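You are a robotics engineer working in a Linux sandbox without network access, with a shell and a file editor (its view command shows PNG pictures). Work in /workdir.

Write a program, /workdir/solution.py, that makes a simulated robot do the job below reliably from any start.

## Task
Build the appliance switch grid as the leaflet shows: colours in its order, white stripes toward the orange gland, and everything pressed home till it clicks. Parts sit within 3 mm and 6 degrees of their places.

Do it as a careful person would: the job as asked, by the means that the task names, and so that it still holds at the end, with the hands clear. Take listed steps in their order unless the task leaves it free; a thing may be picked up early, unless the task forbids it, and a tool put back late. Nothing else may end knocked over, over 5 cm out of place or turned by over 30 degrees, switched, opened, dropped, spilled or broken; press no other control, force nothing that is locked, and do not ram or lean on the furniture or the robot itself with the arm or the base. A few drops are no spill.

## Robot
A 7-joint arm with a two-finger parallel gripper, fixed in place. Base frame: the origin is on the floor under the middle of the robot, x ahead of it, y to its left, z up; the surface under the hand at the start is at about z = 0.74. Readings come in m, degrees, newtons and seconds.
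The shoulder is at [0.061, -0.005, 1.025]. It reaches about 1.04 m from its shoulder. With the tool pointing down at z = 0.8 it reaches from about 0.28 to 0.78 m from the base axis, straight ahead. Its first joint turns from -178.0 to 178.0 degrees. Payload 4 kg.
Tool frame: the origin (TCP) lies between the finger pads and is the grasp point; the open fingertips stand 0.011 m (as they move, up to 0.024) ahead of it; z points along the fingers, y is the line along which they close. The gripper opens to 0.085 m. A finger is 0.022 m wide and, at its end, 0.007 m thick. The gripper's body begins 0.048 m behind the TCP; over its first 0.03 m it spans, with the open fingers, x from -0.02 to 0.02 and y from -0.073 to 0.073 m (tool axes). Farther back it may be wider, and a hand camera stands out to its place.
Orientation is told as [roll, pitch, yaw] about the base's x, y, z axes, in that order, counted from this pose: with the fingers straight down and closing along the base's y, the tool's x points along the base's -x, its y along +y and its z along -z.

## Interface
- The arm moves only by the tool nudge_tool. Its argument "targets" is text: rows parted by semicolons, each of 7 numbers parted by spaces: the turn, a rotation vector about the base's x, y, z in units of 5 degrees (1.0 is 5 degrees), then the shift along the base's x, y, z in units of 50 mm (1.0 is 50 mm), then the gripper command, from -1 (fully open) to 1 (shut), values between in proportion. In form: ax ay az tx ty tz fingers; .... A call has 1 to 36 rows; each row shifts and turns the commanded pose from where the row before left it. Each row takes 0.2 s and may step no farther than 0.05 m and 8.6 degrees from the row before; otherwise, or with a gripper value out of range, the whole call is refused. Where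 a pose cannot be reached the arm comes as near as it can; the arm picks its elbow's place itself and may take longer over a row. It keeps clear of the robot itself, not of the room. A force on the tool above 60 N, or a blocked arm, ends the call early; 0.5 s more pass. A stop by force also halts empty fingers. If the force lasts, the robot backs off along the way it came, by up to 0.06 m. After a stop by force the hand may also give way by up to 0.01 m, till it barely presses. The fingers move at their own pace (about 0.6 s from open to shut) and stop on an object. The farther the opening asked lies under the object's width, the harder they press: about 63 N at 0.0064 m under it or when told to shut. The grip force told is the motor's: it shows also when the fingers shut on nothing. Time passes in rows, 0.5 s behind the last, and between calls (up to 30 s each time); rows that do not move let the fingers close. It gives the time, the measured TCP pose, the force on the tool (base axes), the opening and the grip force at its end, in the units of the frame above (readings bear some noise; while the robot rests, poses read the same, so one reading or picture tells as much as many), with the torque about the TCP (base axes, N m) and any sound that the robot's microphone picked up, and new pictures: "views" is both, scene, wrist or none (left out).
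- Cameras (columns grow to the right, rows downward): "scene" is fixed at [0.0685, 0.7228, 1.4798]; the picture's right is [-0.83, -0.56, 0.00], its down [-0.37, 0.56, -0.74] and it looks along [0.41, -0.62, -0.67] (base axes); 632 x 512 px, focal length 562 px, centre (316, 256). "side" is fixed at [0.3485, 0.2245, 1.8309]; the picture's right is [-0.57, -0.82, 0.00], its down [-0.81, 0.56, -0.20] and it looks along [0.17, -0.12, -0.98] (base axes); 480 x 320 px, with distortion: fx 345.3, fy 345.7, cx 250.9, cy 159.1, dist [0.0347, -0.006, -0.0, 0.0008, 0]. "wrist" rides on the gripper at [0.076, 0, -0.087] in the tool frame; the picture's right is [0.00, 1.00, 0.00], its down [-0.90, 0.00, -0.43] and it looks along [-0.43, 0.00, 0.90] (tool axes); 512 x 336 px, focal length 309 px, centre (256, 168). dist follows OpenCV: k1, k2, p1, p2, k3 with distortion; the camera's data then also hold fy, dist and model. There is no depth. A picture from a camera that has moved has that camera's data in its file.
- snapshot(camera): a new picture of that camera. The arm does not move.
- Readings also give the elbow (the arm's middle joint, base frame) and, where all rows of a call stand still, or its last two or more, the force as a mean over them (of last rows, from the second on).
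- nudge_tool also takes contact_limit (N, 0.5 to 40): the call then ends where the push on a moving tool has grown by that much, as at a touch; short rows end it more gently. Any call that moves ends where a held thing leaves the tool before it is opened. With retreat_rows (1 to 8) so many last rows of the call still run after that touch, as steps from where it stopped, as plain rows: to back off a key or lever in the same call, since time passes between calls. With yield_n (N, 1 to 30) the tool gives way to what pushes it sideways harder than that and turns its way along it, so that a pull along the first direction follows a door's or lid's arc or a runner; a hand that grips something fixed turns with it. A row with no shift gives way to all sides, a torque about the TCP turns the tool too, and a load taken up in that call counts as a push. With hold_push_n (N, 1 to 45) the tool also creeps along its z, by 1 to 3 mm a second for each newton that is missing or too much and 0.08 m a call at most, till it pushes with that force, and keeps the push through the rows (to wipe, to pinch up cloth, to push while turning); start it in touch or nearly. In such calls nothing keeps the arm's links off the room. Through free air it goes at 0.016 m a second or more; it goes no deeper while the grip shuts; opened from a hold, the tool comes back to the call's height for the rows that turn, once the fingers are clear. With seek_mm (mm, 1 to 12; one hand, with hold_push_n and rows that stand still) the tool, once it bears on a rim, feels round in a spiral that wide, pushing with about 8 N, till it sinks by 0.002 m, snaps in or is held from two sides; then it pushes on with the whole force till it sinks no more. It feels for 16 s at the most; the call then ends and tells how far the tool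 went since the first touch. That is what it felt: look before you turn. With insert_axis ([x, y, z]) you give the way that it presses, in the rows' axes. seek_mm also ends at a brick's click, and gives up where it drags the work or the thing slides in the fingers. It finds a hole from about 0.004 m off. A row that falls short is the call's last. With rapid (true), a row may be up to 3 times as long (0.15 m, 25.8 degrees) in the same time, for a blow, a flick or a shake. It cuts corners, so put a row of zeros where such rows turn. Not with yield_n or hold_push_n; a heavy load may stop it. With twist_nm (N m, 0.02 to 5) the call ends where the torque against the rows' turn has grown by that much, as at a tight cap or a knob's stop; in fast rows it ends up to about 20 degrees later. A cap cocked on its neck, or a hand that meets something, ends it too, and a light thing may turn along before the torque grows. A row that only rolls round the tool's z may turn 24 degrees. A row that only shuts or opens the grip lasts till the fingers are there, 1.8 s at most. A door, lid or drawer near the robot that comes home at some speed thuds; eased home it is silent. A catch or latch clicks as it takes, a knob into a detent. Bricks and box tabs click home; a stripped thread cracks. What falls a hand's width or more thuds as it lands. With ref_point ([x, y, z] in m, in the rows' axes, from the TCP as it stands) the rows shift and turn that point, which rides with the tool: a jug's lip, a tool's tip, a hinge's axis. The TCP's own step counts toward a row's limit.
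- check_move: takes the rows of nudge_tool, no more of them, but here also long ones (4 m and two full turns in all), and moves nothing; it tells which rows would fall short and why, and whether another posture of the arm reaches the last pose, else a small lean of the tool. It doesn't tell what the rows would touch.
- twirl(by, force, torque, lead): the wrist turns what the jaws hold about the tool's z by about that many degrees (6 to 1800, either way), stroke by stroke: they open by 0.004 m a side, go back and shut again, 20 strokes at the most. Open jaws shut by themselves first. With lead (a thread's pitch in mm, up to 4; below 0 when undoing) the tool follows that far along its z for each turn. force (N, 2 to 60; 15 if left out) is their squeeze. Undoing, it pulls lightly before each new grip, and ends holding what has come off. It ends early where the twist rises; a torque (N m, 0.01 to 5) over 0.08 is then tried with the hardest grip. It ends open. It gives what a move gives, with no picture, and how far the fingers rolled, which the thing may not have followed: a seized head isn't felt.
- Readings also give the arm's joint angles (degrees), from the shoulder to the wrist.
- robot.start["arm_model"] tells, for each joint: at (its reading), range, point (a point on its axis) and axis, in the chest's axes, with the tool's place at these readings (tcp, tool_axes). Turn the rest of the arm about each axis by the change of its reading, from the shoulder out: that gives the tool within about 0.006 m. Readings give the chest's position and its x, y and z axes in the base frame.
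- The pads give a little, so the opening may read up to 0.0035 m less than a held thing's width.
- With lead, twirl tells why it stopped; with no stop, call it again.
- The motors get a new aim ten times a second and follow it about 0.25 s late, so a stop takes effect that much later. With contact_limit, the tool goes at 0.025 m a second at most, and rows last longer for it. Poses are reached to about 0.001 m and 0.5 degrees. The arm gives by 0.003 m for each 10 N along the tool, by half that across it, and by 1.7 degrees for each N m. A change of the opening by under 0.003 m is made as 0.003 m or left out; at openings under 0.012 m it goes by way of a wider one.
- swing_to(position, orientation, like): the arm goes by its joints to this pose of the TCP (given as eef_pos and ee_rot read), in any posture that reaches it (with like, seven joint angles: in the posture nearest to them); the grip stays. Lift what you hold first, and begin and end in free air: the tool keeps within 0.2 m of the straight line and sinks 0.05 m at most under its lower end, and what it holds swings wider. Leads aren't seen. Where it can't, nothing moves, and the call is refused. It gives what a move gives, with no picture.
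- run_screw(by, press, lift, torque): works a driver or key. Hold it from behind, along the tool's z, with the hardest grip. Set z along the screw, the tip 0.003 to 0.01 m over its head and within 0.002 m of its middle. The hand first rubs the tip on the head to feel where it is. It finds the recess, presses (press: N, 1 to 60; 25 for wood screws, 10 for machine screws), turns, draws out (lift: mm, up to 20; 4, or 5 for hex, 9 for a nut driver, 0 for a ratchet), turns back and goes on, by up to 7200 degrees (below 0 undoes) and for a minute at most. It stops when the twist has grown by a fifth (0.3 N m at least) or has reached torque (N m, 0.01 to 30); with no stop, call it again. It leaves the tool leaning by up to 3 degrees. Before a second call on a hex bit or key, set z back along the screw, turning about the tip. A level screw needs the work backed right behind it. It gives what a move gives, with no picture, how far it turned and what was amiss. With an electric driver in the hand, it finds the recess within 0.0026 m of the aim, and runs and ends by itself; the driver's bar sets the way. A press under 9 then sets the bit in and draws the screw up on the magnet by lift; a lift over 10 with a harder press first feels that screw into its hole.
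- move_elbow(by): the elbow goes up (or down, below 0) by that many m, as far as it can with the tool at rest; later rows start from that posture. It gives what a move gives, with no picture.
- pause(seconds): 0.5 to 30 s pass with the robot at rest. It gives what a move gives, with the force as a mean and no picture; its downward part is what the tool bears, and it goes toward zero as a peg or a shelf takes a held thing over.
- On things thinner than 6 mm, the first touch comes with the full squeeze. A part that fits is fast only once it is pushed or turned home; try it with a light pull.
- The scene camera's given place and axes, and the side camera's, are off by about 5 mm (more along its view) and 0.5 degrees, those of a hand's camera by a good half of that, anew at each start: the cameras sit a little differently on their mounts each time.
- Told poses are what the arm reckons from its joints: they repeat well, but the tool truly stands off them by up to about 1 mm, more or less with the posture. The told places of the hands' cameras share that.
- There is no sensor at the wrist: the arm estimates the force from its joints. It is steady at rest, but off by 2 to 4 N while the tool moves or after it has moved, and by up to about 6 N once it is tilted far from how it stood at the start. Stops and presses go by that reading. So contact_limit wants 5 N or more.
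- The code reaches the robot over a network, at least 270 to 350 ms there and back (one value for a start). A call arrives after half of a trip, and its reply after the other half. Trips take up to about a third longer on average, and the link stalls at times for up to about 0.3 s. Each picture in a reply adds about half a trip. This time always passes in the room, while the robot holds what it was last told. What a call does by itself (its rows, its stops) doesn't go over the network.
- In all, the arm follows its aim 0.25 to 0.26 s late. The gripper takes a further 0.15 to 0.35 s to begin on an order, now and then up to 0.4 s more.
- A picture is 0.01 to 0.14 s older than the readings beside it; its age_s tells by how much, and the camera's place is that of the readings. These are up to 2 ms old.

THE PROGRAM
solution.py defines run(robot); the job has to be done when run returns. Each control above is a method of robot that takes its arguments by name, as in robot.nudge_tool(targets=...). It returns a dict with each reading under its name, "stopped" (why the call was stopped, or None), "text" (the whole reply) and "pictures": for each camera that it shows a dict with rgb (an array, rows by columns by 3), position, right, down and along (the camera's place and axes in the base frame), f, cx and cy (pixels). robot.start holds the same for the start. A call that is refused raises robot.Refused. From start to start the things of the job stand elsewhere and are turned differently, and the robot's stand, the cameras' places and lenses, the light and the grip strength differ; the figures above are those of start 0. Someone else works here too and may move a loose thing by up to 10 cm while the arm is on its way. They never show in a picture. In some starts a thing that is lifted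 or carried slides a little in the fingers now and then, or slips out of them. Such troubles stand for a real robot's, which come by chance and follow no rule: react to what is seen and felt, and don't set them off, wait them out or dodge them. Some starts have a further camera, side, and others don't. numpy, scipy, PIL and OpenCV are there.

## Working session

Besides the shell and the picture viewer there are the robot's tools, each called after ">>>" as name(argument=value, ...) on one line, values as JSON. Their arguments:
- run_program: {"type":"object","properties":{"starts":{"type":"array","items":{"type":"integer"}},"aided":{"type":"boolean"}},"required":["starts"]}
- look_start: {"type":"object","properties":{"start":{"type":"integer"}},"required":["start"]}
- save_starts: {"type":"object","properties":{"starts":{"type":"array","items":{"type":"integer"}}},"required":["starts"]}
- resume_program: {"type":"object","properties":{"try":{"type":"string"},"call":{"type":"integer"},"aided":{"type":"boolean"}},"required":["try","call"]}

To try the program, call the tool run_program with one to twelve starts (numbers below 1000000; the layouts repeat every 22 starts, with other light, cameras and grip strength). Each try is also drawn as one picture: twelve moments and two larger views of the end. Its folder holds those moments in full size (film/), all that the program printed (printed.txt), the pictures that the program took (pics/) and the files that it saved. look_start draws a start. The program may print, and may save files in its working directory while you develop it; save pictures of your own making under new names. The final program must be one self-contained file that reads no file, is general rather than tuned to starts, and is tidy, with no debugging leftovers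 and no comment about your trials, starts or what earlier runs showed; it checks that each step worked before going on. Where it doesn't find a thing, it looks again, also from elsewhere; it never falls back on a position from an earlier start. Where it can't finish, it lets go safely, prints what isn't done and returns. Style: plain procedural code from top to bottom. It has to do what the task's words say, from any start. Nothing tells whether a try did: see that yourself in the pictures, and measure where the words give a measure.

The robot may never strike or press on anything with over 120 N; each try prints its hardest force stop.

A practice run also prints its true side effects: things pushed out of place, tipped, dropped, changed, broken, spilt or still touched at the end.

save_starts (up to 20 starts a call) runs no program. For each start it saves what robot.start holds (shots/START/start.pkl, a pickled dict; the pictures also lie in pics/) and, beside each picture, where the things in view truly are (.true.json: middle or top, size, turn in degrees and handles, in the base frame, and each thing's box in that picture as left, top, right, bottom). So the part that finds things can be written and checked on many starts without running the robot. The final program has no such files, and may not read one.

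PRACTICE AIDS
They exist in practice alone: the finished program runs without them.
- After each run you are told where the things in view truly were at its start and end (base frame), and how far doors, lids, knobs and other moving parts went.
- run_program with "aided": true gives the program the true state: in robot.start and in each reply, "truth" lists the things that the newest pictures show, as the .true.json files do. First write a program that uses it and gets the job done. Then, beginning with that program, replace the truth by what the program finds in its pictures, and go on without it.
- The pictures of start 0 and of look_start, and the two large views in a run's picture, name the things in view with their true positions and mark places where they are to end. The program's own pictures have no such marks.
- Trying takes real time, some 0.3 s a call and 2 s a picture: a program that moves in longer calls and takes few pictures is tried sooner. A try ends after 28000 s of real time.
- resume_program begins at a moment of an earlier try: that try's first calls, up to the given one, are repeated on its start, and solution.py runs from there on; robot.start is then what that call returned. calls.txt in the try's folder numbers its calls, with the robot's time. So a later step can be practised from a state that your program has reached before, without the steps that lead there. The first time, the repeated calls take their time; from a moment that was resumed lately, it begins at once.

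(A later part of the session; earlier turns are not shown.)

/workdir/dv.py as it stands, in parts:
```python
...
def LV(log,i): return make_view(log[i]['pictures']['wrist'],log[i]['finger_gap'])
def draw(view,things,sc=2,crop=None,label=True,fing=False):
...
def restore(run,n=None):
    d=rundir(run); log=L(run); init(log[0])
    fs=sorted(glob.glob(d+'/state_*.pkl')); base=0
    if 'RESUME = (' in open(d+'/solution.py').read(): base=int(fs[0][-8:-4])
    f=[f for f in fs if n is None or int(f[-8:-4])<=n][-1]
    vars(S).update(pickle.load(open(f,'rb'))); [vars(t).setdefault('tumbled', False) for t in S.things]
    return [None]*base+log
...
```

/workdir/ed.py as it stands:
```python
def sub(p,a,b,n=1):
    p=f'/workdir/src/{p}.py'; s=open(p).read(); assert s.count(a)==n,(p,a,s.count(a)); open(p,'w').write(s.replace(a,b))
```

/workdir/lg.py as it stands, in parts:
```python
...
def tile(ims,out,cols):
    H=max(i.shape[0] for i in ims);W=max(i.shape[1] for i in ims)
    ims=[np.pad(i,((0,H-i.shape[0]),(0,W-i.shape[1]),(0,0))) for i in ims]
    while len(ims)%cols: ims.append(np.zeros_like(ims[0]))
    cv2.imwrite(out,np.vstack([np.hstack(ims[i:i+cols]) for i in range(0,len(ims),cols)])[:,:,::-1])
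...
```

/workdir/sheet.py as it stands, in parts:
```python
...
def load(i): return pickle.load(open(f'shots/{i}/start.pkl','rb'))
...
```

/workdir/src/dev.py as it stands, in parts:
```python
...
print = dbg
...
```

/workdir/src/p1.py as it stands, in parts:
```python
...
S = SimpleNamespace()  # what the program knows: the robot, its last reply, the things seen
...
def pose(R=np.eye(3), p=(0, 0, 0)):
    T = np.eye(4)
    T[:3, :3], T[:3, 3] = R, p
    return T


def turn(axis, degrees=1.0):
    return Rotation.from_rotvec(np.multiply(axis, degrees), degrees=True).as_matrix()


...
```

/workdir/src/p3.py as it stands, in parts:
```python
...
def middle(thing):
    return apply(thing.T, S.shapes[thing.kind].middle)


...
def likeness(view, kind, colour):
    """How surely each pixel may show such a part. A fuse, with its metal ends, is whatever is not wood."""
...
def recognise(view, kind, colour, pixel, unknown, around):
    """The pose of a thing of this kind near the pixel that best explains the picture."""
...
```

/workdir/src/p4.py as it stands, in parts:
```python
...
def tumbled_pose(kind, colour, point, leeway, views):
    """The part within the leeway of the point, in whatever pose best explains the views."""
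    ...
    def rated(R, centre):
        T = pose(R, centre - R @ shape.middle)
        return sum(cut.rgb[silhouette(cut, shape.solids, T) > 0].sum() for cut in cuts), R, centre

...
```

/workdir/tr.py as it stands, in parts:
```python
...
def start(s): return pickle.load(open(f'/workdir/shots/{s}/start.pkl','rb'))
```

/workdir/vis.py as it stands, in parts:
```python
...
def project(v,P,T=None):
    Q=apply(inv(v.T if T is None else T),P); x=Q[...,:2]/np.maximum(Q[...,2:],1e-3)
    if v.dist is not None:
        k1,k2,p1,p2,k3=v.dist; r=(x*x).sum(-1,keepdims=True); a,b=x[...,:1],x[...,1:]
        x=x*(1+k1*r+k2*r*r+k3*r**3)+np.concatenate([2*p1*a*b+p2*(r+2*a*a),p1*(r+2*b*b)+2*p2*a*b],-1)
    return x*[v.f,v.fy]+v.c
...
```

```bash
cd /workdir && ./sm.sh 33.23 250 420 | cut -c1-700 | head -30; awk '$1>=285 && $1<=325' runs/033_start23/moves.txt | cut -c1-260
```

```text
 >red .54 -0.2 .75 t85 m1.7 g26 15 .84 .54 -0.2  .76 0 70 >red .54 -0.2 .76 t0 m1.5 g26 0 .16 final |last look 0.86 0.68 |touch 10.8 |click@41 ok
[293] #8 t629 >holder .49 .03 .75 t85 m1.68 g26 25 2.29 .54 -0.18 .76 0 60
[306] unwound [20.5, 79.8, 117.8, 88.4, 101.0, -117.6, -175.7]
[308] unwound [20.3, 77.2, 118.3, 87.4, 102.7, -118.0, -175.3]
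[310] unwound [20.5, 73.8, 117.5, 85.8, 105.6, -117.5, -175.2]
[312] unwound [20.4, 72.7, 117.9, 85.1, 106.5, -118.0, -175.2]
[315] unwound [-45.2, 40.8, 24.6, 68.3, 112.4, -106.5, -59.7]
[318] unwound [-51.9, 40.0, 11.4, 67.8, 118.7, -101.4, -62.3]
[321] unwound [-57.5, 39.5, 0.2, 67.8, 124.6, -96.9, -64.9]
[324] unwound [-57.1, 39.5, 1.2, 67.8, 124.1, -97.4, -64.9]
[326] unwound [7.9, 77.7, 115.1, 65.7, 91.4, -117.6, -175.7]
[328] unwound [7.8, 74.7, 114.0, 64.4, 94.0, -117.6, -175.5]
[330] unwound [7.8, 73.0, 113.0, 63.6, 95.8, -117.4, -175.2]
[332] unwound [7.5, 71.9, 113.1, 62.1, 96.7, -118.2, -175.2]
[334] unwound [7.7, 70.2, 112.1, 61.7, 98.2, -117.8, -175.4]
[336] unwound [7.8, 68.5, 110.6, 60.9, 100.3, -117.4, -175.2]
[338] unwound [7.5, 67.4, 110.7, 59.9, 100.8, -118.0, -175.5]
[340] unwound [7.1, 65.8, 109.4, 58.7, 102.4, -118.1, -175.4]
[340] Stopped: there is no place to put the white holder down. Not fitted: white holder, white holder, white holder, white holder, brown fuse, brown fuse, black fuse, red fuse, black cap, black cap, black cap, black cap, white plate.
[343] unwound [-54.1, 38.9, 25.0, 71.8, 113.7, -106.6, -57.8]
[346] unwound [-61.6, 37.9, 10.9, 71.2, 120.1, -101.2, -61.0]
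[349] unwound [-66.7, 37.7, 1.4, 71.2, 124.4, -97.5, -63.1]
[352] unwound [-66.4, 37.8, 1.6, 71.0, 124.5, -97.5, -63.0]
[354] unwound [3.8, 77.2, 117.3, 85.6, 101.9, -117.7, -175.6]
[356] unwound [4.0, 74.3, 117.2, 84.4, 104.2, -117.5, -175.3]
[358] unwound [3.6, 73.1, 117.3, 83.2, 105.3, -118.2, -175.4]
[360] unwound [4.3, 71.4, 117.2, 82.9, 107.0, -117.4, -175.1]
[362] unwound [3.8, 70.1, 117.0, 81.7, 107.8, -118.1, -174.8]
[364] unwound [4.1, 68.3, 116.1, 80.7, 109.3, -117.6, -175.6]
[366] unwound [4.3, 67.3, 116.6, 79.6, 110.3, -118.0, -175.5]
285 send<press<fit_in  616.4 [0.7, 0.1073, 0.8368] [-0.1, -0.6, -89.9] F [1.11, 2.23, 4.0] g 0.0259 56.9 q [3, 58, -16, 52, 14, 71, 73] 
286 send<press<fit_in  618.3 [0.6998, 0.1075, 0.8329] [-0.6, -0.8, -89.9] F [0.74, 1.46, 11.55] g 0.0259 57.2 q [3, 59, -15, 51, 15, 72, 73] 
287 send<press<fit_in  620.1 [0.7002, 0.1077, 0.8287] [-0.9, -0.8, -89.5] F [0.34, 0.47, 17.41] g 0.0259 56.9 q [4, 59, -15, 50, 15, 72, 73] 
288 send<press<fit_in  622.0 [0.6996, 0.1076, 0.8242] [-0.3, -1.0, -89.8] F [0.91, 0.27, 23.96] g 0.0259 56.4 q [4, 59, -15, 52, 15, 70, 72] ['heard: snap']
289 send<press<fit_in  623.9 [0.6995, 0.1075, 0.8241] [-0.3, -0.8, -89.8] F [-3.12, -0.74, 32.31] g 0.0259 56.2 q [3, 59, -15, 52, 15, 70, 72] 
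290 send<press<fit_in  625.4 [0.6995, 0.1074, 0.8241] [-0.3, -0.7, -89.8] F [0.0, 1.4, -3.3] g 0.0259 56.8 q [3, 59, -15, 52, 15, 70, 72] 
291 send<set_opening<let_go<fit_in  627.2 [0.6997, 0.1075, 0.8244] [-0.3, -0.7, -89.8] F [-2.38, 1.22, 1.45] g 0.0349 0.1 q [3, 59, -15, 52, 15, 70, 72] 
292 send<let_go<fit_in  628.6 [0.6994, 0.1083, 0.8716] [-0.3, -0.7, -89.8] F [-2.3, -0.5, 2.1] g 0.0349 0.1 q [4, 56, -16, 49, 14, 76, 73] 
293 take_view<look_in_place<fit_in  628.6 [0.6994, 0.1083, 0.8716] [-0.3, -0.7, -89.8] F [-2.3, -0.5, 2.1] g 0.0349 0.1 q [4, 56, -16, 49, 14, 76, 73] ['taken']
294 send<travel<view_from<view_of<look_at<choose  634.9 [0.478, 0.0281, 0.8564] [-0.1, 15.6, -175.7] F [-2.3, 1.8, -0.4] g 0.0349 0.1 q [5, 22, 2, 123, -4, 18, 5] 
295 send<set_opening<view_from<view_of<look_at<choose  636.8 [0.4782, 0.0279, 0.8563] [-0.1, 15.5, -176.0] F [-2.38, 0.4, -0.25] g 0.085 0.1 q [5, 22, 2, 123, -4, 18, 4] 
296 take_view<view_from<view_of<look_at<choose  636.8 [0.4782, 0.0279, 0.8563] [-0.1, 15.5, -176.0] F [-2.7, 0.1, -0.3] g 0.085 0.1 q [5, 22, 2, 123, -4, 18, 4] ['taken']
297 send<travel<pick_up  645.4 [0.448, 0.0495, 0.8081] [-0.2, -24.9, -24.9] F [-3.2, 2.3, -0.4] g 0.0382 0.1 q [56, 36, 49, 136, 80, -10, 54] 
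298 take_view<pick_up  645.4 [0.448, 0.0495, 0.8081] [-0.2, -24.9, -24.9] F [-3.2, 2.3, -0.4] g 0.0382 0.1 q [56, 36, 49, 136, 80, -10, 54] ['taken']
299 send<pick_up  647.1 [0.454, 0.0469, 0.7943] [-0.2, -24.9, -25.0] F [-1.0, 0.5, 1.7] g 0.0382 0.1 q [57, 41, 52, 136, 73, -15, 60] 
300 send<pick_up {'contact_limit': 8} 649.5 [0.4654, 0.0409, 0.7674] [-0.2, -24.9, -24.9] F [-1.4, -0.1, 1.8] g 0.0382 0.0 q [56, 49, 54, 135, 66, -22, 66] 
301 send<set_opening<pick_up  651.0 [0.4655, 0.0411, 0.7677] [-0.1, -24.9, -25.0] F [-1.56, -0.14, 2.05] g 0.0259 56.5 q [56, 49, 54, 135, 66, -22, 66] 
302 send<lift<pick_up  652.7 [0.4652, 0.0415, 0.8173] [-0.1, -24.9, -24.9] F [-2.9, -1.9, 0.8] g 0.0259 56.3 q [52, 34, 46, 133, 96, -8, 41] 
303 send<travel<put_down  660.9 [0.4983, -0.0111, 0.8334] [0.0, 0.0, -98.7] F [-3.0, 0.5, 0.9] g 0.0259 57.0 q [41, 54, 74, 106, 122, -67, -45] 
304 send<travel<put_down  669.0 [0.5358, -0.1289, 0.8348] [0.3, 0.0, 122.1] F [-0.2, 1.3, 0.4] g 0.0259 56.5 q [26, 70, 90, 95, 109, -88, -168] 
305 send<travel<put_down  670.9 [0.5369, -0.138, 0.8351] [0.3, 0.0, 111.0] F [-2.1, 1.9, 1.3] g 0.0259 56.7 q [20, 91, 116, 94, 91, -116, -175] ['out of reach, approached as far as the arm can: row 4 (row 4: joint 6,']
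306 send<unwind<travel<put_down  672.5 [0.5353, -0.1377, 0.9244] [0.3, 0.0, 111.1] F [-1.2, 1.6, -0.4] g 0.0259 56.2 q [20, 79, 117, 88, 101, -117, -175] ['out of reach, approached as far as the arm can: row 3 (row 3: joint 6,']
307 send<travel<put_down  674.0 [0.5344, -0.1394, 0.9237] [-0.5, 0.1, 110.7] F [-1.2, 1.7, 0.0] g 0.0259 56.6 q [20, 79, 117, 89, 100, -117, -175] ['out of reach, approached as far as the arm can: row 3 (row 3: joint 6,']
308 send<unwind<travel<put_down  675.1 [0.5328, -0.1398, 0.9459] [-0.4, 0.2, 111.2] F [-1.5, 0.1, 0.6] g 0.0259 56.7 q [20, 77, 118, 87, 102, -118, -175] ['out of reach, approached as far as the arm can: row 1 (row 1: joint 6,']
309 send<travel<put_down  676.5 [0.5322, -0.1406, 0.9454] [-0.4, 0.1, 111.2] F [-1.3, 0.9, 0.9] g 0.0259 56.8 q [20, 77, 118, 87, 102, -118, -175] ['out of reach, approached as far as the arm can: row 3 (row 3: joint 6,']
310 send<unwind<travel<put_down  677.6 [0.5299, -0.1407, 0.9672] [-0.4, 0.1, 111.7] F [-2.0, 0.1, 0.5] g 0.0259 56.5 q [20, 73, 117, 85, 105, -117, -175] ['out of reach, approached as far as the arm can: row 1 (row 1: joint 6,']
311 send<travel<put_down  679.1 [0.5299, -0.1409, 0.9669] [-0.4, 0.1, 111.7] F [-2.2, 0.3, 0.2] g 0.0259 56.6 q [20, 73, 117, 85, 105, -117, -175] ['out of reach, approached as far as the arm can: row 3 (row 3: joint 6,']
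312 send<unwind<travel<put_down  680.3 [0.5277, -0.1413, 0.9775] [-0.4, 0.1, 111.7] F [0.3, 0.0, 1.5] g 0.0259 56.2 q [20, 72, 117, 85, 106, -118, -175] ['out of reach, approached as far as the arm can: row 1 (row 1: joint 6,']
313 send<travel<put_down  688.5 [0.532, -0.2711, 0.8395] [0.4, 56.4, -127.9] F [-2.3, 2.7, 2.1] g 0.0259 56.9 q [-33, 65, 45, 81, 97, -103, -29] 
314 send<travel<put_down  689.7 [0.5317, -0.2706, 0.8393] [0.7, 60.0, -127.9] F [-1.0, 3.0, 0.5] g 0.0259 57.2 q [-36, 66, 41, 80, 97, -104, -28] 
315 send<unwind<travel<put_down  692.7 [0.5322, -0.2711, 1.099] [0.6, 60.0, -127.9] F [-3.7, 2.5, 0.1] g 0.0259 57.1 q [-45, 40, 24, 68, 112, -106, -59] 
316 send<travel<put_down  701.9 [0.5316, -0.2704, 0.8392] [0.4, 44.9, -127.9] F [-0.7, -0.1, 1.1] g 0.0259 57.3 q [-43, 52, 16, 83, 121, -75, -40] 
317 send<travel<put_down  703.8 [0.5318, -0.2707, 0.839] [0.6, 60.2, -127.9] F [-0.9, 3.0, 1.8] g 0.0259 56.6 q [-52, 60, 10, 79, 116, -84, -34] 
318 send<unwind<travel<put_down  706.8 [0.5322, -0.2712, 1.0991] [0.6, 60.1, -127.8] F [-2.7, 1.8, 2.2] g 0.0259 56.6 q [-51, 40, 11, 67, 118, -101, -62] 
319 send<travel<put_down  715.2 [0.5319, -0.271, 0.8376] [0.4, 45.1, -127.9] F [-2.1, 0.9, 0.6] g 0.0259 56.7 q [-50, 52, 4, 82, 129, -69, -45] 
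320 send<travel<put_down  717.1 [0.5324, -0.2713, 0.8374] [0.8, 59.9, -127.7] F [-1.4, 1.1, 1.6] g 0.0259 56.7 q [-58, 60, 0, 79, 123, -78, -38] 
321 send<unwind<travel<put_down  719.3 [0.5316, -0.2702, 1.0997] [0.8, 59.7, -127.7] F [-2.2, 2.6, 0.7] g 0.0259 57.0 q [-57, 39, 0, 67, 124, -96, -64] 
322 send<travel<put_down  728.5 [0.5312, -0.2707, 0.8385] [0.3, 45.1, -127.9] F [-2.9, 0.2, 1.4] g 0.0259 56.5 q [-49, 52, 7, 82, 127, -71, -44] 
323 send<travel<put_down  730.4 [0.5313, -0.2702, 0.8382] [0.3, 59.8, -128.2] F [-1.9, 1.4, -0.3] g 0.0259 57.3 q [-57, 60, 0, 79, 123, -78, -38] 
324 send<unwind<travel<put_down  732.7 [0.5306, -0.2703, 1.0997] [0.2, 59.7, -128.3] F [-1.5, 0.8, 0.5] g 0.0259 57.1 q [-57, 39, 1, 67, 124, -97, -64] 
325 send<travel<put_down  741.2 [0.6095, -0.2032, 0.9179] [-0.1, 0.2, 123.4] F [-1.6, 1.9, 0.3] g 0.0259 56.4 q [8, 80, 116, 67, 88, -117, -175] ['out of reach, approached as far as the arm can: row 32 (row 32: joint ']
```

```bash
cd /workdir && ./sm.sh 33.40 480 700 | cut -c1-900 | head -40; python3 - <<'E'
import pickle
s=pickle.load(open('/workdir/shots/0/start.pkl','rb'))
print(s['arm_model']['range'])
E
```

```text
 |touch -1.0 ok
[490] #13 t1060 >brown fuse .72 -0.22 .75 t0 m0 g6 5 .49 final
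[502] The brown fuse slipped out of the fingers. |in rack 0.36 |in rack 0.25 |tumbled fuse [0.69 -0.14 0.74] 1.5 0.71 [-0.37 0.93 0.04] |tumbled fuse [0.69 -0.14 0.74] 1.5 0.71 [-0.37 0.93 0.04] >brown fuse .69 -0.14 .74 t90 m1.5 g6 25 5.34 .58 -0.08 .74 0 65 |last look 0.67 0.63 |load 0.7 [-2.6 -0.0 1.3] [-0. 0.1 -0.0] |tumbled fuse [0.58 -0.07 0.75] 0.99 0.58 [0.45 0.26 -0.86] |tumbled fuse [0.58 -0.07 0.75] 0.5 0.44 [-0.27 0.23 -0.94] |tumbled fuse [0.58 -0.07 0.75] 0.91 0.51 [0.18 0.44 -0.88] |tumbled fuse [0.58 -0.07 0.75] 0.91 0.51 [0.18 0.44 -0.88] |tumbled fuse [0.22 -0.42 0.74] 0.63 0.38 [0.95 -0.3 -0.01] |tumbled fuse [0.21 -0.42 0.74] 0.33 0.23 [0.94 0.34 -0.03] |tumbled fuse [0.66 0.27 0.74] 0.27 0.33 [-0.21 -0.14 0.97] |tumbled fuse [0.66 0.27 0.74] 0.32 0.35 [-0.11 -0.29 -0.95] |tumbled fuse [0.28 0.24 0.84] -0.33 0.15 [0.72 -0.03 -0.69] |tumbled fuse [0.25 0.23 0.84] -0.01
[[-175.0, 175.0], [-126.0, 126.0], [-175.0, 175.0], [2.0, 145.0], [-175.0, 175.0], [-117.0, 117.0], [-175.0, 175.0]]
```

```bash
cd /workdir && awk '$1>=515 && $1<=545' runs/033_start40/moves.txt | cut -c1-200; cat lg.py | head -40; grep -n "tumbled\|down at\|load" runs/033_start40/out.txt | sed -n '/\[52[0-9]\]/,$p' | head -12
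```

```text
515 send<travel<view_from<views_around<study<search<fi  1123.6 [0.6695, -0.1331, 0.8317] [-0.3, 15.2, 168.0] F [0.7, -0.3, 1.2] g 0.0852 0.0 q [-17, 45, -7, 83, 8, 37, -5] 
516 take_view<view_from<views_around<study<search<find  1123.6 [0.6695, -0.1331, 0.8317] [-0.3, 15.2, 168.0] F [0.7, -0.3, 1.2] g 0.0852 0.0 q [-17, 45, -7, 83, 8, 37, -5] ['taken']
517 send<travel<view_from<views_around<study<search<fi  1128.2 [0.6921, -0.1272, 0.8337] [0.0, -4.7, -112.4] F [-0.5, -0.9, 2.8] g 0.0852 0.1 q [-17, 59, -23, 52, 25, 73, 65] 
518 take_view<view_from<views_around<study<search<find  1128.2 [0.6921, -0.1272, 0.8337] [0.0, -4.7, -112.4] F [-0.5, -0.9, 2.8] g 0.0852 0.1 q [-17, 59, -23, 52, 25, 73, 65] ['taken']
519 send<travel<view_from<views_around<study<search<fi  1134.3 [0.6871, -0.1476, 0.8335] [-0.1, -4.2, 87.7] F [0.5, -1.6, 2.2] g 0.0852 0.1 q [-13, 57, 5, 53, -9, 70, -72] 
520 take_view<view_from<views_around<study<search<find  1134.3 [0.6871, -0.1476, 0.8335] [-0.1, -4.2, 87.7] F [0.5, -1.6, 2.2] g 0.0852 0.1 q [-13, 57, 5, 53, -9, 70, -72] ['taken']
521 send<travel<pick_up  1142.6 [0.6561, -0.1382, 0.8082] [0.0, -25.3, 1.4] F [0.7, -0.1, 2.0] g 0.0159 0.0 q [-11, 43, 9, 98, -44, 19, -122] 
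522 take_view<pick_up  1142.6 [0.6561, -0.1382, 0.8082] [0.0, -25.3, 1.4] F [0.7, -0.1, 2.0] g 0.0159 0.0 q [-11, 43, 9, 98, -44, 19, -122] ['taken']
523 send<pick_up  1144.2 [0.6642, -0.1377, 0.7936] [0.3, -24.9, 0.8] F [-1.2, 0.0, 2.6] g 0.0159 0.0 q [-11, 45, 9, 96, -44, 19, -122] 
524 send<pick_up {'contact_limit': 8} 1146.7 [0.677, -0.1374, 0.7667] [0.3, -24.9, 0.9] F [0.8, 0.6, 2.8] g 0.0159 0.1 q [-11, 49, 7, 94, -46, 17, -121] 
525 send<set_opening<pick_up  1148.1 [0.6766, -0.1376, 0.7664] [0.3, -24.9, 0.8] F [0.51, 0.32, 3.75] g 0.006 56.4 q [-11, 49, 7, 94, -46, 17, -121] 
526 send<lift<pick_up  1149.3 [0.6763, -0.1379, 0.8169] [0.3, -24.9, 0.8] F [0.4, -0.7, 2.1] g 0.006 56.1 q [-7, 44, 13, 93, -43, 24, -126] 
527 send<travel<put_down  1157.4 [0.6146, -0.1159, 0.8248] [-0.1, 0.4, 160.5] F [-0.5, -1.5, 1.6] g 0.006 55.8 q [-16, 47, -8, 77, 7, 55, -12] 
528 send<travel<put_down  1164.4 [0.5718, -0.103, 0.8126] [-0.3, 65.5, -108.9] F [-1.0, -1.9, 2.2] g 0.006 56.3 q [-70, 85, -63, 78, 4, 59, 105] 
529 take_view<put_down  1164.4 [0.5718, -0.103, 0.8126] [-0.3, 65.5, -108.9] F [-1.0, -1.9, 2.2] g 0.006 56.3 q [-70, 85, -63, 78, 4, 59, 105] ['taken']
530 send<put_down  1165.9 [0.5723, -0.1042, 0.7769] [-0.5, 64.9, -109.3] F [-1.6, -0.2, 2.0] g 0.006 56.0 q [-69, 88, -62, 77, 5, 58, 107] 
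531 send<put_down {'contact_limit': 6} 1168.3 [0.5713, -0.1042, 0.7638] [-0.5, 64.8, -109.3] F [0.5, -1.6, 4.0] g 0.006 55.9 q [-69, 89, -61, 76, 6, 58, 107] ['stopped in row 7: the force on the tool 
532 send<set_opening<let_go<put_down  1169.7 [0.5713, -0.1041, 0.7637] [-0.5, 64.8, -109.4] F [0.31, -1.52, 3.56] g 0.0159 0.0 q [-69, 89, -61, 76, 6, 58, 107] 
533 send<let_go<put_down  1170.9 [0.5589, -0.1423, 0.7831] [-0.4, 64.8, -109.3] F [-0.9, -2.2, 2.7] g 0.0159 0.1 q [-71, 87, -61, 73, 5, 64, 108] 
534 send<travel<view_from<views_around<study<look_at<c  1176.6 [0.5615, -0.0784, 0.8414] [0.0, 15.5, 171.3] F [0.4, -0.4, 1.6] g 0.0159 0.0 q [-14, 32, -7, 107, 10, 24, -8] 
535 send<set_opening<view_from<views_around<study<look  1178.4 [0.5615, -0.0786, 0.8415] [0.0, 15.5, 171.4] F [0.5, -0.59, 1.66] g 0.0852 0.0 q [-14, 32, -7, 107, 10, 24, -8] 
536 take_view<view_from<views_around<study<look_at<cho  1178.4 [0.5615, -0.0786, 0.8415] [0.0, 15.5, 171.4] F [0.5, -0.5, 1.7] g 0.0852 0.0 q [-14, 32, -7, 107, 10, 24, -8] ['taken']
537 send<travel<view_from<views_around<study<look_at<c  1183.1 [0.5825, -0.0713, 0.8432] [0.1, -4.6, -108.7] F [0.4, -1.3, 1.9] g 0.0852 0.1 q [-21, 45, -29, 84, 29, 59, 55] 
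538 raise_elbow<view_from<views_around<study<look_at<c {'by': 0.2} 1184.9 [0.5825, -0.0711, 0.8433] [0.2, -4.7, -108.8] F [-1.0, -0.7, 2.8] g 0.0852 0.0 q [-10, 42, -9, 84, 13, 55, 67] ['out of reach,
539 take_view<view_from<views_around<study<look_at<cho  1184.9 [0.5825, -0.0711, 0.8433] [0.2, -4.7, -108.8] F [-1.0, -0.7, 2.8] g 0.0852 0.0 q [-10, 42, -9, 84, 13, 55, 67] ['taken']
540 send<travel<view_from<views_around<study<look_at<c  1193.3 [0.5795, -0.0879, 0.8429] [-1.2, -3.0, 117.8] F [0.2, -1.7, 2.3] g 0.0852 0.1 q [0, 42, 20, 85, -20, 56, -35] 
541 send<travel<view_from<views_around<study<look_at<c  1195.8 [0.58, -0.0925, 0.8429] [-0.2, -4.5, 91.0] F [0.0, -1.4, 2.2] g 0.0852 0.0 q [2, 43, 26, 85, -26, 58, -56] 
542 raise_elbow<view_from<views_around<study<look_at<c {'by': 0.2} 1197.1 [0.5794, -0.0923, 0.8437] [-0.2, -4.5, 91.0] F [-0.1, -0.7, 2.2] g 0.0852 0.1 q [0, 42, 20, 85, -21, 57, -60] ['out of reach, 
543 take_view<view_from<views_around<study<look_at<cho  1197.1 [0.5794, -0.0923, 0.8437] [-0.2, -4.5, 91.0] F [-0.1, -0.7, 2.2] g 0.0852 0.1 q [0, 42, 20, 85, -21, 57, -60] ['taken']
544 send<travel<view_from<views_over<search<next_to_mo  1203.8 [0.568, -0.0792, 0.9429] [0.1, 15.4, 171.2] F [0.7, -0.3, 1.5] g 0.0852 0.0 q [-6, 23, 3, 99, -2, 42, 2] 
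545 take_view<view_from<views_over<search<next_to_move  1203.8 [0.568, -0.0792, 0.9429] [0.1, 15.4, 171.2] F [0.7, -0.3, 1.5] g 0.0852 0.0 q [-6, 23, 3, 99, -2, 42, 2] ['taken']
import pickle,sys,numpy as np,cv2
def rundir(run):
    import glob
    a=str(run).split('.'); return glob.glob(f'/workdir/runs/{int(a[0]):03d}_start'+(a[1] if len(a)>1 else '*'))[0]
def L(run):
    import glob
    return pickle.load(open(rundir(run)+'/log.pkl','rb'))
def show(run,idx,out='v/a.png',sc=1.5,cols=3,crop=None,rot=False,cam='wrist'):
    log=L(run) if not isinstance(run,list) else run; ims=[]
    for i in idx:
        im=log[i]['pictures'][cam]['rgb']
        if crop: im=im[crop[1]:crop[3],crop[0]:crop[2]]
        if rot: im=im[::-1,::-1]
        im=cv2.resize(np.ascontiguousarray(im),None,fx=sc,fy=sc,interpolation=cv2.INTER_CUBIC)
        cv2.putText(im,f"{i} {log[i]['tag']}",(4,16),0,0.55,(255,255,0),1); ims.append(im)
    tile(ims,out,cols)
def tile(ims,out,cols):
    H=max(i.shape[0] for i in ims);W=max(i.shape[1] for i in ims)
    ims=[np.pad(i,((0,H-i.shape[0]),(0,W-i.shape[1]),(0,0))) for i in ims]
    while len(ims)%cols: ims.append(np.zeros_like(ims[0]))
    cv2.imwrite(out,np.vstack([np.hstack(ims[i:i+cols]) for i in range(0,len(ims),cols)])[:,:,::-1])
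def tags(run): return [(i,r['tag']) for i,r in enumerate(L(run)) if r.get('pictures')]
250:[520]   tumbled fuse [ 0.69 -0.14  0.74] 1.5 0.71 [-0.37  0.93  0.04]
251:[520]   tumbled fuse [ 0.69 -0.14  0.74] 1.5 0.71 [-0.37  0.93  0.04]
256:[529]   load 0.7 [-2.64 -0.01  1.33] [-0.    0.11 -0.01]
257:[531]   down at [-0.16 -0.12 -1.16]
258:[543]   tumbled fuse [ 0.58 -0.07  0.75] 0.99 0.58 [ 0.45  0.26 -0.86]
259:[543]   tumbled fuse [ 0.58 -0.07  0.75] 0.5 0.44 [-0.27  0.23 -0.94]
260:[552]   tumbled fuse [ 0.58 -0.07  0.75] 0.91 0.51 [ 0.18  0.44 -0.88]
261:[552]   tumbled fuse [ 0.58 -0.07  0.75] 0.91 0.51 [ 0.18  0.44 -0.88]
262:[570]   tumbled fuse [ 0.22 -0.42  0.74] 0.63 0.38 [ 0.95 -0.3  -0.01]
263:[570]   tumbled fuse [ 0.21 -0.42  0.74] 0.33 0.23 [ 0.94  0.34 -0.03]
264:[582]   tumbled fuse [0.66 0.27 0.74] 0.27 0.33 [-0.21 -0.14  0.97]
265:[582]   tumbled fuse [0.66 0.27 0.74] 0.32 0.35 [-0.11 -0.29 -0.95]
```

```bash
cd /workdir && cat > t12.py <<'E'
from dv import *
log=restore('33.40',500)
p=np.array([0.579,-0.078,0.75])
ims=[];ims2=[]
for i in (536,539,543):
    v=LV(log,i); c=project(v,p).astype(int)
    sl=(slice(max(c[1]-50,0),c[1]+50),slice(max(c[0]-50,0),c[0]+50))
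    ims.append(cv2.resize(v.rgb[sl].astype('u1'),None,fx=4,fy=4,interpolation=cv2.INTER_CUBIC))
    l=likeness(v,'fuse','brown')[sl]
    ims2.append(cv2.resize(np.dstack([l*255]*3).astype('u1'),None,fx=4,fy=4,interpolation=cv2.INTER_CUBIC))
tile(ims+ims2,'v/a.png',3)
E
python3 t12.py
```

```text
(no output)
```

View /workdir/v/a.png

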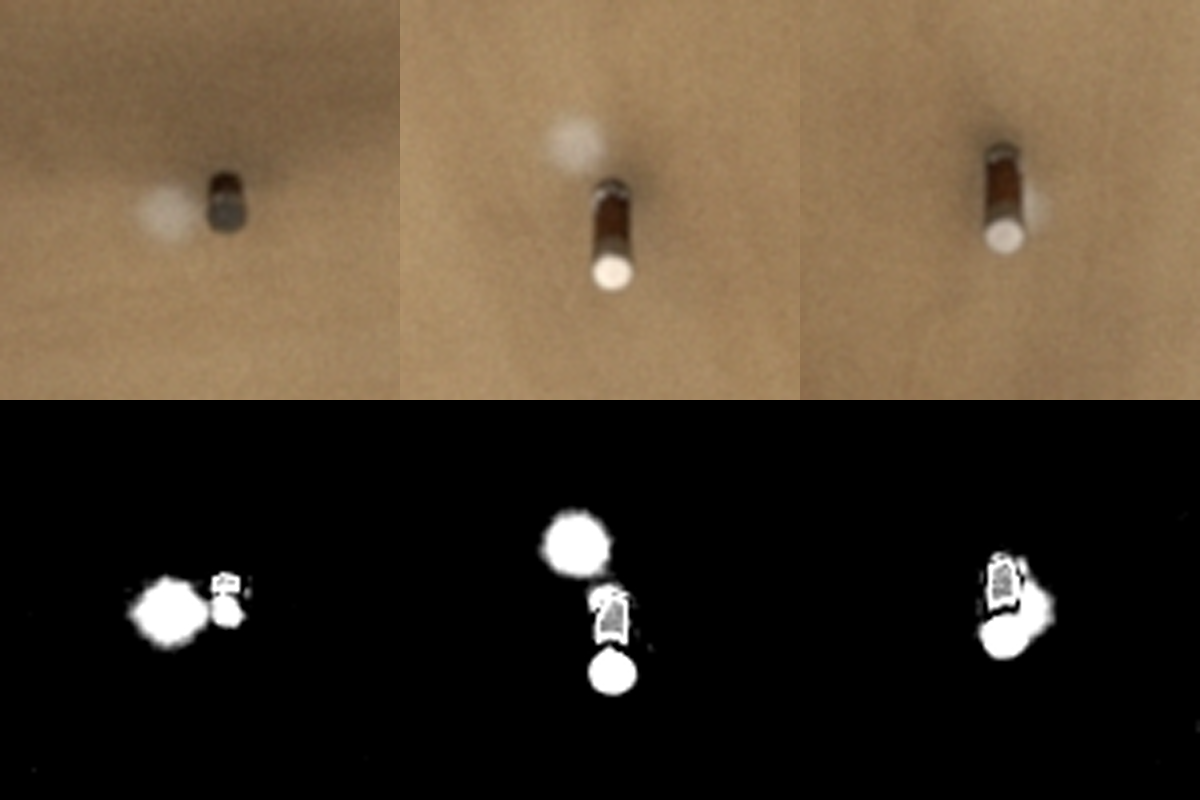

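```bash
cd /workdir && grep -n "tumbled\|brown fuse" runs/033_start40/out.txt | sed -n '8,60p' | cut -c1-200; python3 - <<'E'
from ed import sub
sub('p3','''        c["wood"] = 1 - np.maximum(c["mixed"], 1 - plain)
''','''        c["wood"] = plain - np.max([c["white"], c["black"], c["brown"]], axis=0)
''')
sub('p4','''    guesses = sorted((rated(R, point) for R in Rotation.random(400, rng).as_matrix()), key=lambda guess: -guess[0])
    best = None
    for guess in guesses[:24]:
        for size in np.geomspace(1, 0.1, 120):
            spin, shift = rng.normal(size=(2, 3)) * size
            trial = rated(turn(spin, 12) @ guess[1], guess[2] + shift * 0.08 * shape.radius)
            guess = trial if trial[0] > guess[0] else guess
        thing = SimpleNamespace(kind=kind, colour=colour, fixed=False, tumbled=True, view=views[-1], range=np.inf)
        T = pose(guess[1], guess[2] - guess[1] @ shape.middle)
        thing.T,''','''    flat = [recognise(view, kind, colour, project(view, point), mask, S.things) for view, mask in zip(views, unknown)]
    starts, best = [thing.T for thing in flat if thing], None
    guesses = sorted((rated(R, point) for R in Rotation.random(400, rng).as_matrix()), key=lambda guess: -guess[0])
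    for guess in guesses[:24]:
        for size in np.geomspace(1, 0.1, 120):
            spin, shift = rng.normal(size=(2, 3)) * size
            trial = rated(turn(spin, 12) @ guess[1], guess[2] + shift * 0.08 * shape.radius)
            guess = trial if trial[0] > guess[0] else guess
        starts.append(pose(guess[1], guess[2] - guess[1] @ shape.middle))
    for T in starts:
        thing = SimpleNamespace(kind=kind, colour=colour, fixed=False, tumbled=True, view=views[-1], range=np.inf)
        thing.T,''')
E
cat > t12.py <<'E'
from dv import *
log=restore('33.40',500)
S.things=[t for t in S.things if not (t.kind=='fuse' and abs(middle(t)[1]+0.22)<.012 and t.colour=='brown')]
for idx in ((536,539,543),[i for i in range(546,553) if log[i].get('pictures')]):
  views=[LV(log,i) for i in idx]
  for lee in (.015,.07):
    t0=time.time(); t=tumbled_pose('fuse','brown',np.array([.579,-.082,.752]),lee,views); print(middle(t),t.T[:3,2],time.time()-t0)
tile([draw(v,[t],4,30) for v in views],'v/a.png',3)
E
python3 t12.py
```

```text
250:[520]   tumbled fuse [ 0.69 -0.14  0.74] 1.5 0.71 [-0.37  0.93  0.04]
251:[520]   tumbled fuse [ 0.69 -0.14  0.74] 1.5 0.71 [-0.37  0.93  0.04]
252:[520] brown fuse [ 0.69 -0.14  0.74] tilt 90 merit 1.5 grip 6 25 5.34 (array([ 0.58, -0.08,  0.74]), 0, 65)
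258:[543]   tumbled fuse [ 0.58 -0.07  0.75] 0.99 0.58 [ 0.45  0.26 -0.86]
259:[543]   tumbled fuse [ 0.58 -0.07  0.75] 0.5 0.44 [-0.27  0.23 -0.94]
260:[552]   tumbled fuse [ 0.58 -0.07  0.75] 0.91 0.51 [ 0.18  0.44 -0.88]
261:[552]   tumbled fuse [ 0.58 -0.07  0.75] 0.91 0.51 [ 0.18  0.44 -0.88]
262:[570]   tumbled fuse [ 0.22 -0.42  0.74] 0.63 0.38 [ 0.95 -0.3  -0.01]
263:[570]   tumbled fuse [ 0.21 -0.42  0.74] 0.33 0.23 [ 0.94  0.34 -0.03]
264:[582]   tumbled fuse [0.66 0.27 0.74] 0.27 0.33 [-0.21 -0.14  0.97]
265:[582]   tumbled fuse [0.66 0.27 0.74] 0.32 0.35 [-0.11 -0.29 -0.95]
266:[592]   tumbled fuse [0.28 0.24 0.84] -0.33 0.15 [ 0.72 -0.03 -0.69]
267:[592]   tumbled fuse [0.25 0.23 0.84] -0.01 0.33 [-0.05 -1.    0.08]
268:[601]   tumbled fuse [0.45 0.62 0.75] 0.33 0.25 [0.52 0.32 0.79]
269:[601]   tumbled fuse [0.45 0.62 0.75] 0.33 0.25 [0.52 0.32 0.79]
270:[607]   tumbled fuse [0.51 0.77 0.85] 0.06 0.34 [-0.86  0.06 -0.5 ]
271:[607]   tumbled fuse [0.51 0.78 0.84] -0.24 0.26 [-0.24  0.97 -0.09]
272:[618]   tumbled fuse [0.68 0.44 0.76] 0.16 0.76 [-0.08  0.03 -1.  ]
273:[618]   tumbled fuse [0.68 0.45 0.76] 0.19 0.51 [ 0.25 -0.    0.97]
274:[628]   tumbled fuse [ 0.88 -0.21  0.75] 0.85 0.53 [-0.13 -0.11  0.98]
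275:[628]   tumbled fuse [ 0.88 -0.21  0.75] 0.77 0.53 [-0.03 -0.17 -0.99]
282:[696]   tumbled fuse [0.44 0.62 0.75] 0.52 0.25 [-0.04 -0.6   0.8 ]
283:[696]   tumbled fuse [0.44 0.62 0.75] 0.48 0.24 [-0.42  0.47  0.78]
284:[704]   tumbled fuse [0.58 0.47 0.74] 0.57 0.62 [-0.25  0.97  0.01]
285:[704]   tumbled fuse [0.58 0.47 0.74] 0.58 0.62 [-0.67 -0.74  0.01]
286:[714]   tumbled fuse [ 0.22 -0.42  0.74] 0.6 0.4 [ 0.93 -0.36  0.03]
287:[714]   tumbled fuse [ 0.21 -0.42  0.74] 0.31 0.23 [ 0.95  0.06 -0.3 ]
288:[722]   tumbled fuse [ 0.58 -0.08  0.75] 0.98 0.58 [0.48 0.16 0.86]
289:[722]   tumbled fuse [ 0.58 -0.08  0.75] 0.5 0.53 [-0.32 -0.31 -0.9 ]
290:[730]   tumbled fuse [0.66 0.27 0.74] 0.41 0.36 [0.04 0.18 0.98]
291:[730]   tumbled fuse [0.66 0.27 0.74] 0.4 0.35 [-0.15 -0.11  0.98]
292:[742]   tumbled fuse [0.28 0.24 0.84] -0.34 0.15 [-0.63  0.39  0.67]
293:[742]   tumbled fuse [0.25 0.23 0.84] -0.01 0.35 [0.69 0.72 0.  ]
294:[755]   tumbled fuse [0.65 0.42 0.75] 1.09 0.64 [ 0.77 -0.34 -0.54]
295:[755]   tumbled fuse [0.65 0.42 0.74] 1.14 0.64 [-0.86 -0.5   0.09]
317:[808] Stopped: a brown fuse cannot be gripped. Not fitted: brown fuse, black fuse, red fuse, black cap, black cap, black cap, black cap, white plate.
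  tumbled fuse [ 0.5791 -0.0814  0.7525] 1.19 0.68 [-0.0358 -0.0041  0.9994]
[ 0.5792 -0.0815  0.7516] [-0.  0.  1.] 1.3503634929656982
  tumbled fuse [ 0.5791 -0.0814  0.7526] 1.18 0.68 [-0.0356 -0.0028  0.9994]
[ 0.5792 -0.0814  0.7516] [-0. -0.  1.] 1.2172114849090576
  tumbled fuse [ 0.579  -0.0816  0.7522] 1.2 0.66 [-0.0091  0.0399  0.9992]
[ 0.5791 -0.0816  0.7516] [ 0. -0.  1.] 1.2816579341888428
  tumbled fuse [ 0.579  -0.0817  0.7521] 1.2 0.66 [-0.0371 -0.0112  0.9993]
[ 0.5791 -0.0817  0.7516] [-0.  0.  1.] 1.2224969863891602
```

```bash
cd /workdir && cat > t13.py <<'E'
from dv import *
log=restore('33.40',500)
ims=[];ims2=[]
for p,lo,hi in (((.65,.42,.745),748,756),((.88,-.21,.75),621,629)):
  for i in [i for i in range(lo,hi) if log[i].get('pictures')][-3:]:
    v=LV(log,i); c=project(v,np.array(p)).astype(int)
    sl=(slice(max(c[1]-50,0),c[1]+50),slice(max(c[0]-50,0),c[0]+50))
    ims.append(cv2.resize(v.rgb[sl].astype('u1'),None,fx=4,fy=4,interpolation=cv2.INTER_CUBIC))
tile(ims,'v/a.png',3)
E
python3 t13.py; grep -h "tumbled fuse" runs/03[0-3]*/out.txt | awk '{print $(NF-4), $(NF-3), $0}' | wc -l; grep -H "tumbled fuse" runs/03[0-3]*/out.txt | sed 's/\[ /[/g' | awk '$7>0.8' | cut -c6-120
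```

```text
82
030_start32/out.txt:[512]   tumbled fuse [0.63 -0.05  0.74] 1.51 0.81 [-0.49  0.87  0.  ]
030_start32/out.txt:[512]   tumbled fuse [0.63 -0.05  0.74] 1.51 0.81 [-0.49  0.87  0.  ]
030_start32/out.txt:[533]   tumbled fuse [0.58 -0.04  0.75] 1.41 0.74 [-0.   -0.01  1.  ]
030_start32/out.txt:[533]   tumbled fuse [0.58 -0.04  0.75] 1.41 0.74 [-0.   -0.01  1.  ]
030_start32/out.txt:[599]   tumbled fuse [0.66 -0.05  0.76] 1.49 0.78 [0.01 -0.02  1.  ]
030_start32/out.txt:[599]   tumbled fuse [0.66 -0.05  0.76] 1.49 0.78 [-0.02  0.01 -1.  ]
031_start14/out.txt:[547]   tumbled fuse [0.69 -0.2   0.74] 1.39 0.71 [-0.97  0.25  0.02]
031_start14/out.txt:[547]   tumbled fuse [0.69 -0.2   0.74] 1.39 0.71 [-0.97  0.25  0.02]
031_start14/out.txt:[570]   tumbled fuse [0.56 -0.14  0.75] 1.38 0.67 [0.04 -0.02 -1.  ]
031_start14/out.txt:[570]   tumbled fuse [0.56 -0.14  0.75] 1.38 0.67 [0.04 -0.02 -1.  ]
031_start15/out.txt:[524]   tumbled fuse [0.61 -0.25  0.74] 1.43 0.81 [0.08  1.   -0.06]
031_start15/out.txt:[524]   tumbled fuse [0.61 -0.25  0.74] 1.44 0.81 [0.75 -0.65 -0.05]
031_start15/out.txt:[546]   tumbled fuse [0.54 -0.2   0.75] 1.41 0.78 [0.01 0.   1.  ]
031_start15/out.txt:[546]   tumbled fuse [0.54 -0.2   0.75] 1.41 0.78 [0.01 0.   1.  ]
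031_start15/out.txt:[613]   tumbled fuse [0.65 -0.14  0.74] 1.44 0.82 [-0.54  0.83  0.12]
031_start15/out.txt:[613]   tumbled fuse [0.65 -0.14  0.74] 1.43 0.81 [0.98 0.2  0.03]
031_start16/out.txt:[581]   tumbled fuse [0.71 -0.32  0.76] 1.36 0.75 [0.04 -0.04  1.  ]
031_start16/out.txt:[581]   tumbled fuse [0.71 -0.32  0.76] 1.36 0.75 [0.04 -0.04  1.  ]
031_start17/out.txt:[618]   tumbled fuse [0.6  -0.13  0.74] 1.43 0.72 [0.24 -0.97  0.01]
031_start17/out.txt:[618]   tumbled fuse [0.6  -0.13  0.74] 1.43 0.71 [-0.32 -0.95 -0.01]
031_start17/out.txt:[639]   tumbled fuse [0.56 -0.14  0.75] 1.32 0.61 [-0.01 -0.01 -1.  ]
031_start17/out.txt:[639]   tumbled fuse [0.56 -0.14  0.75] 1.32 0.61 [-0.01 -0.01 -1.  ]
032_start15/out.txt:[604]   tumbled fuse [0.64 -0.15  0.75] 1.55 0.8 [0.02 0.   1.  ]
032_start15/out.txt:[604]   tumbled fuse [0.64 -0.15  0.75] 1.55 0.8 [0.02 0.   1.  ]
033_start19/out.txt:[507]   tumbled fuse [0.67 -0.12  0.76] 1.55 0.8 [0.    0.02 -1.  ]
033_start19/out.txt:[507]   tumbled fuse [0.67 -0.12  0.76] 1.55 0.8 [0.    0.02 -1.  ]
033_start19/out.txt:[547]   tumbled fuse [0.64 -0.16  0.74] 1.54 0.79 [-0.82 -0.58  0.02]
033_start19/out.txt:[547]   tumbled fuse [0.64 -0.16  0.74] 1.54 0.78 [-0.59 -0.8  -0.  ]
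033_start19/out.txt:[568]   tumbled fuse [0.56 -0.14  0.74] 1.48 0.77 [0.73 -0.68  0.02]
033_start19/out.txt:[568]   tumbled fuse [0.56 -0.14  0.74] 1.48 0.77 [0.73 -0.68  0.02]
033_start19/out.txt:[588]   tumbled fuse [0.56 -0.14  0.75] 1.45 0.77 [0.01 -0.02 -1.  ]
033_start19/out.txt:[588]   tumbled fuse [0.56 -0.14  0.75] 1.45 0.77 [0.01 -0.02 -1.  ]
033_start37/out.txt:[564]   tumbled fuse [0.62 -0.14  0.74] 1.63 0.88 [-0.53 -0.85 -0.04]
033_start37/out.txt:[564]   tumbled fuse [0.62 -0.14  0.74] 1.63 0.88 [-0.53 -0.85 -0.04]
033_start37/out.txt:[585]   tumbled fuse [0.56 -0.14  0.75] 1.4 0.75 [0.01 0.01 1.  ]
033_start37/out.txt:[585]   tumbled fuse [0.56 -0.14  0.75] 1.4 0.75 [0.01 0.01 1.  ]
033_start37/out.txt:[645]   tumbled fuse [0.68 -0.11  0.74] 1.56 0.81 [-0.58  0.81 -0.02]
033_start37/out.txt:[645]   tumbled fuse [0.68 -0.11  0.74] 1.56 0.81 [-0.58  0.81 -0.02]
033_start37/out.txt:[665]   tumbled fuse [0.58 -0.12  0.74] 1.43 0.76 [-0.08 -1.    0.03]
033_start37/out.txt:[665]   tumbled fuse [0.58 -0.12  0.74] 1.29 0.67 [0.94 -0.    0.35]
033_start37/out.txt:[686]   tumbled fuse [0.58 -0.12  0.75] 1.45 0.75 [0.02  0.   -1.  ]
033_start37/out.txt:[686]   tumbled fuse [0.58 -0.12  0.75] 1.45 0.75 [0.02  0.   -1.  ]
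033_start40/out.txt:[520]   tumbled fuse [0.69 -0.14  0.74] 1.5 0.71 [-0.37  0.93  0.04]
033_start40/out.txt:[520]   tumbled fuse [0.69 -0.14  0.74] 1.5 0.71 [-0.37  0.93  0.04]
033_start40/out.txt:[543]   tumbled fuse [0.58 -0.07  0.75] 0.99 0.58 [0.45  0.26 -0.86]
033_start40/out.txt:[552]   tumbled fuse [0.58 -0.07  0.75] 0.91 0.51 [0.18  0.44 -0.88]
033_start40/out.txt:[552]   tumbled fuse [0.58 -0.07  0.75] 0.91 0.51 [0.18  0.44 -0.88]
033_start40/out.txt:[628]   tumbled fuse [0.88 -0.21  0.75] 0.85 0.53 [-0.13 -0.11  0.98]
033_start40/out.txt:[722]   tumbled fuse [0.58 -0.08  0.75] 0.98 0.58 [0.48 0.16 0.86]
033_start40/out.txt:[755]   tumbled fuse [0.65 0.42 0.75] 1.09 0.64 [0.77 -0.34 -0.54]
033_start40/out.txt:[755]   tumbled fuse [0.65 0.42 0.74] 1.14 0.64 [-0.86 -0.5   0.09]
```

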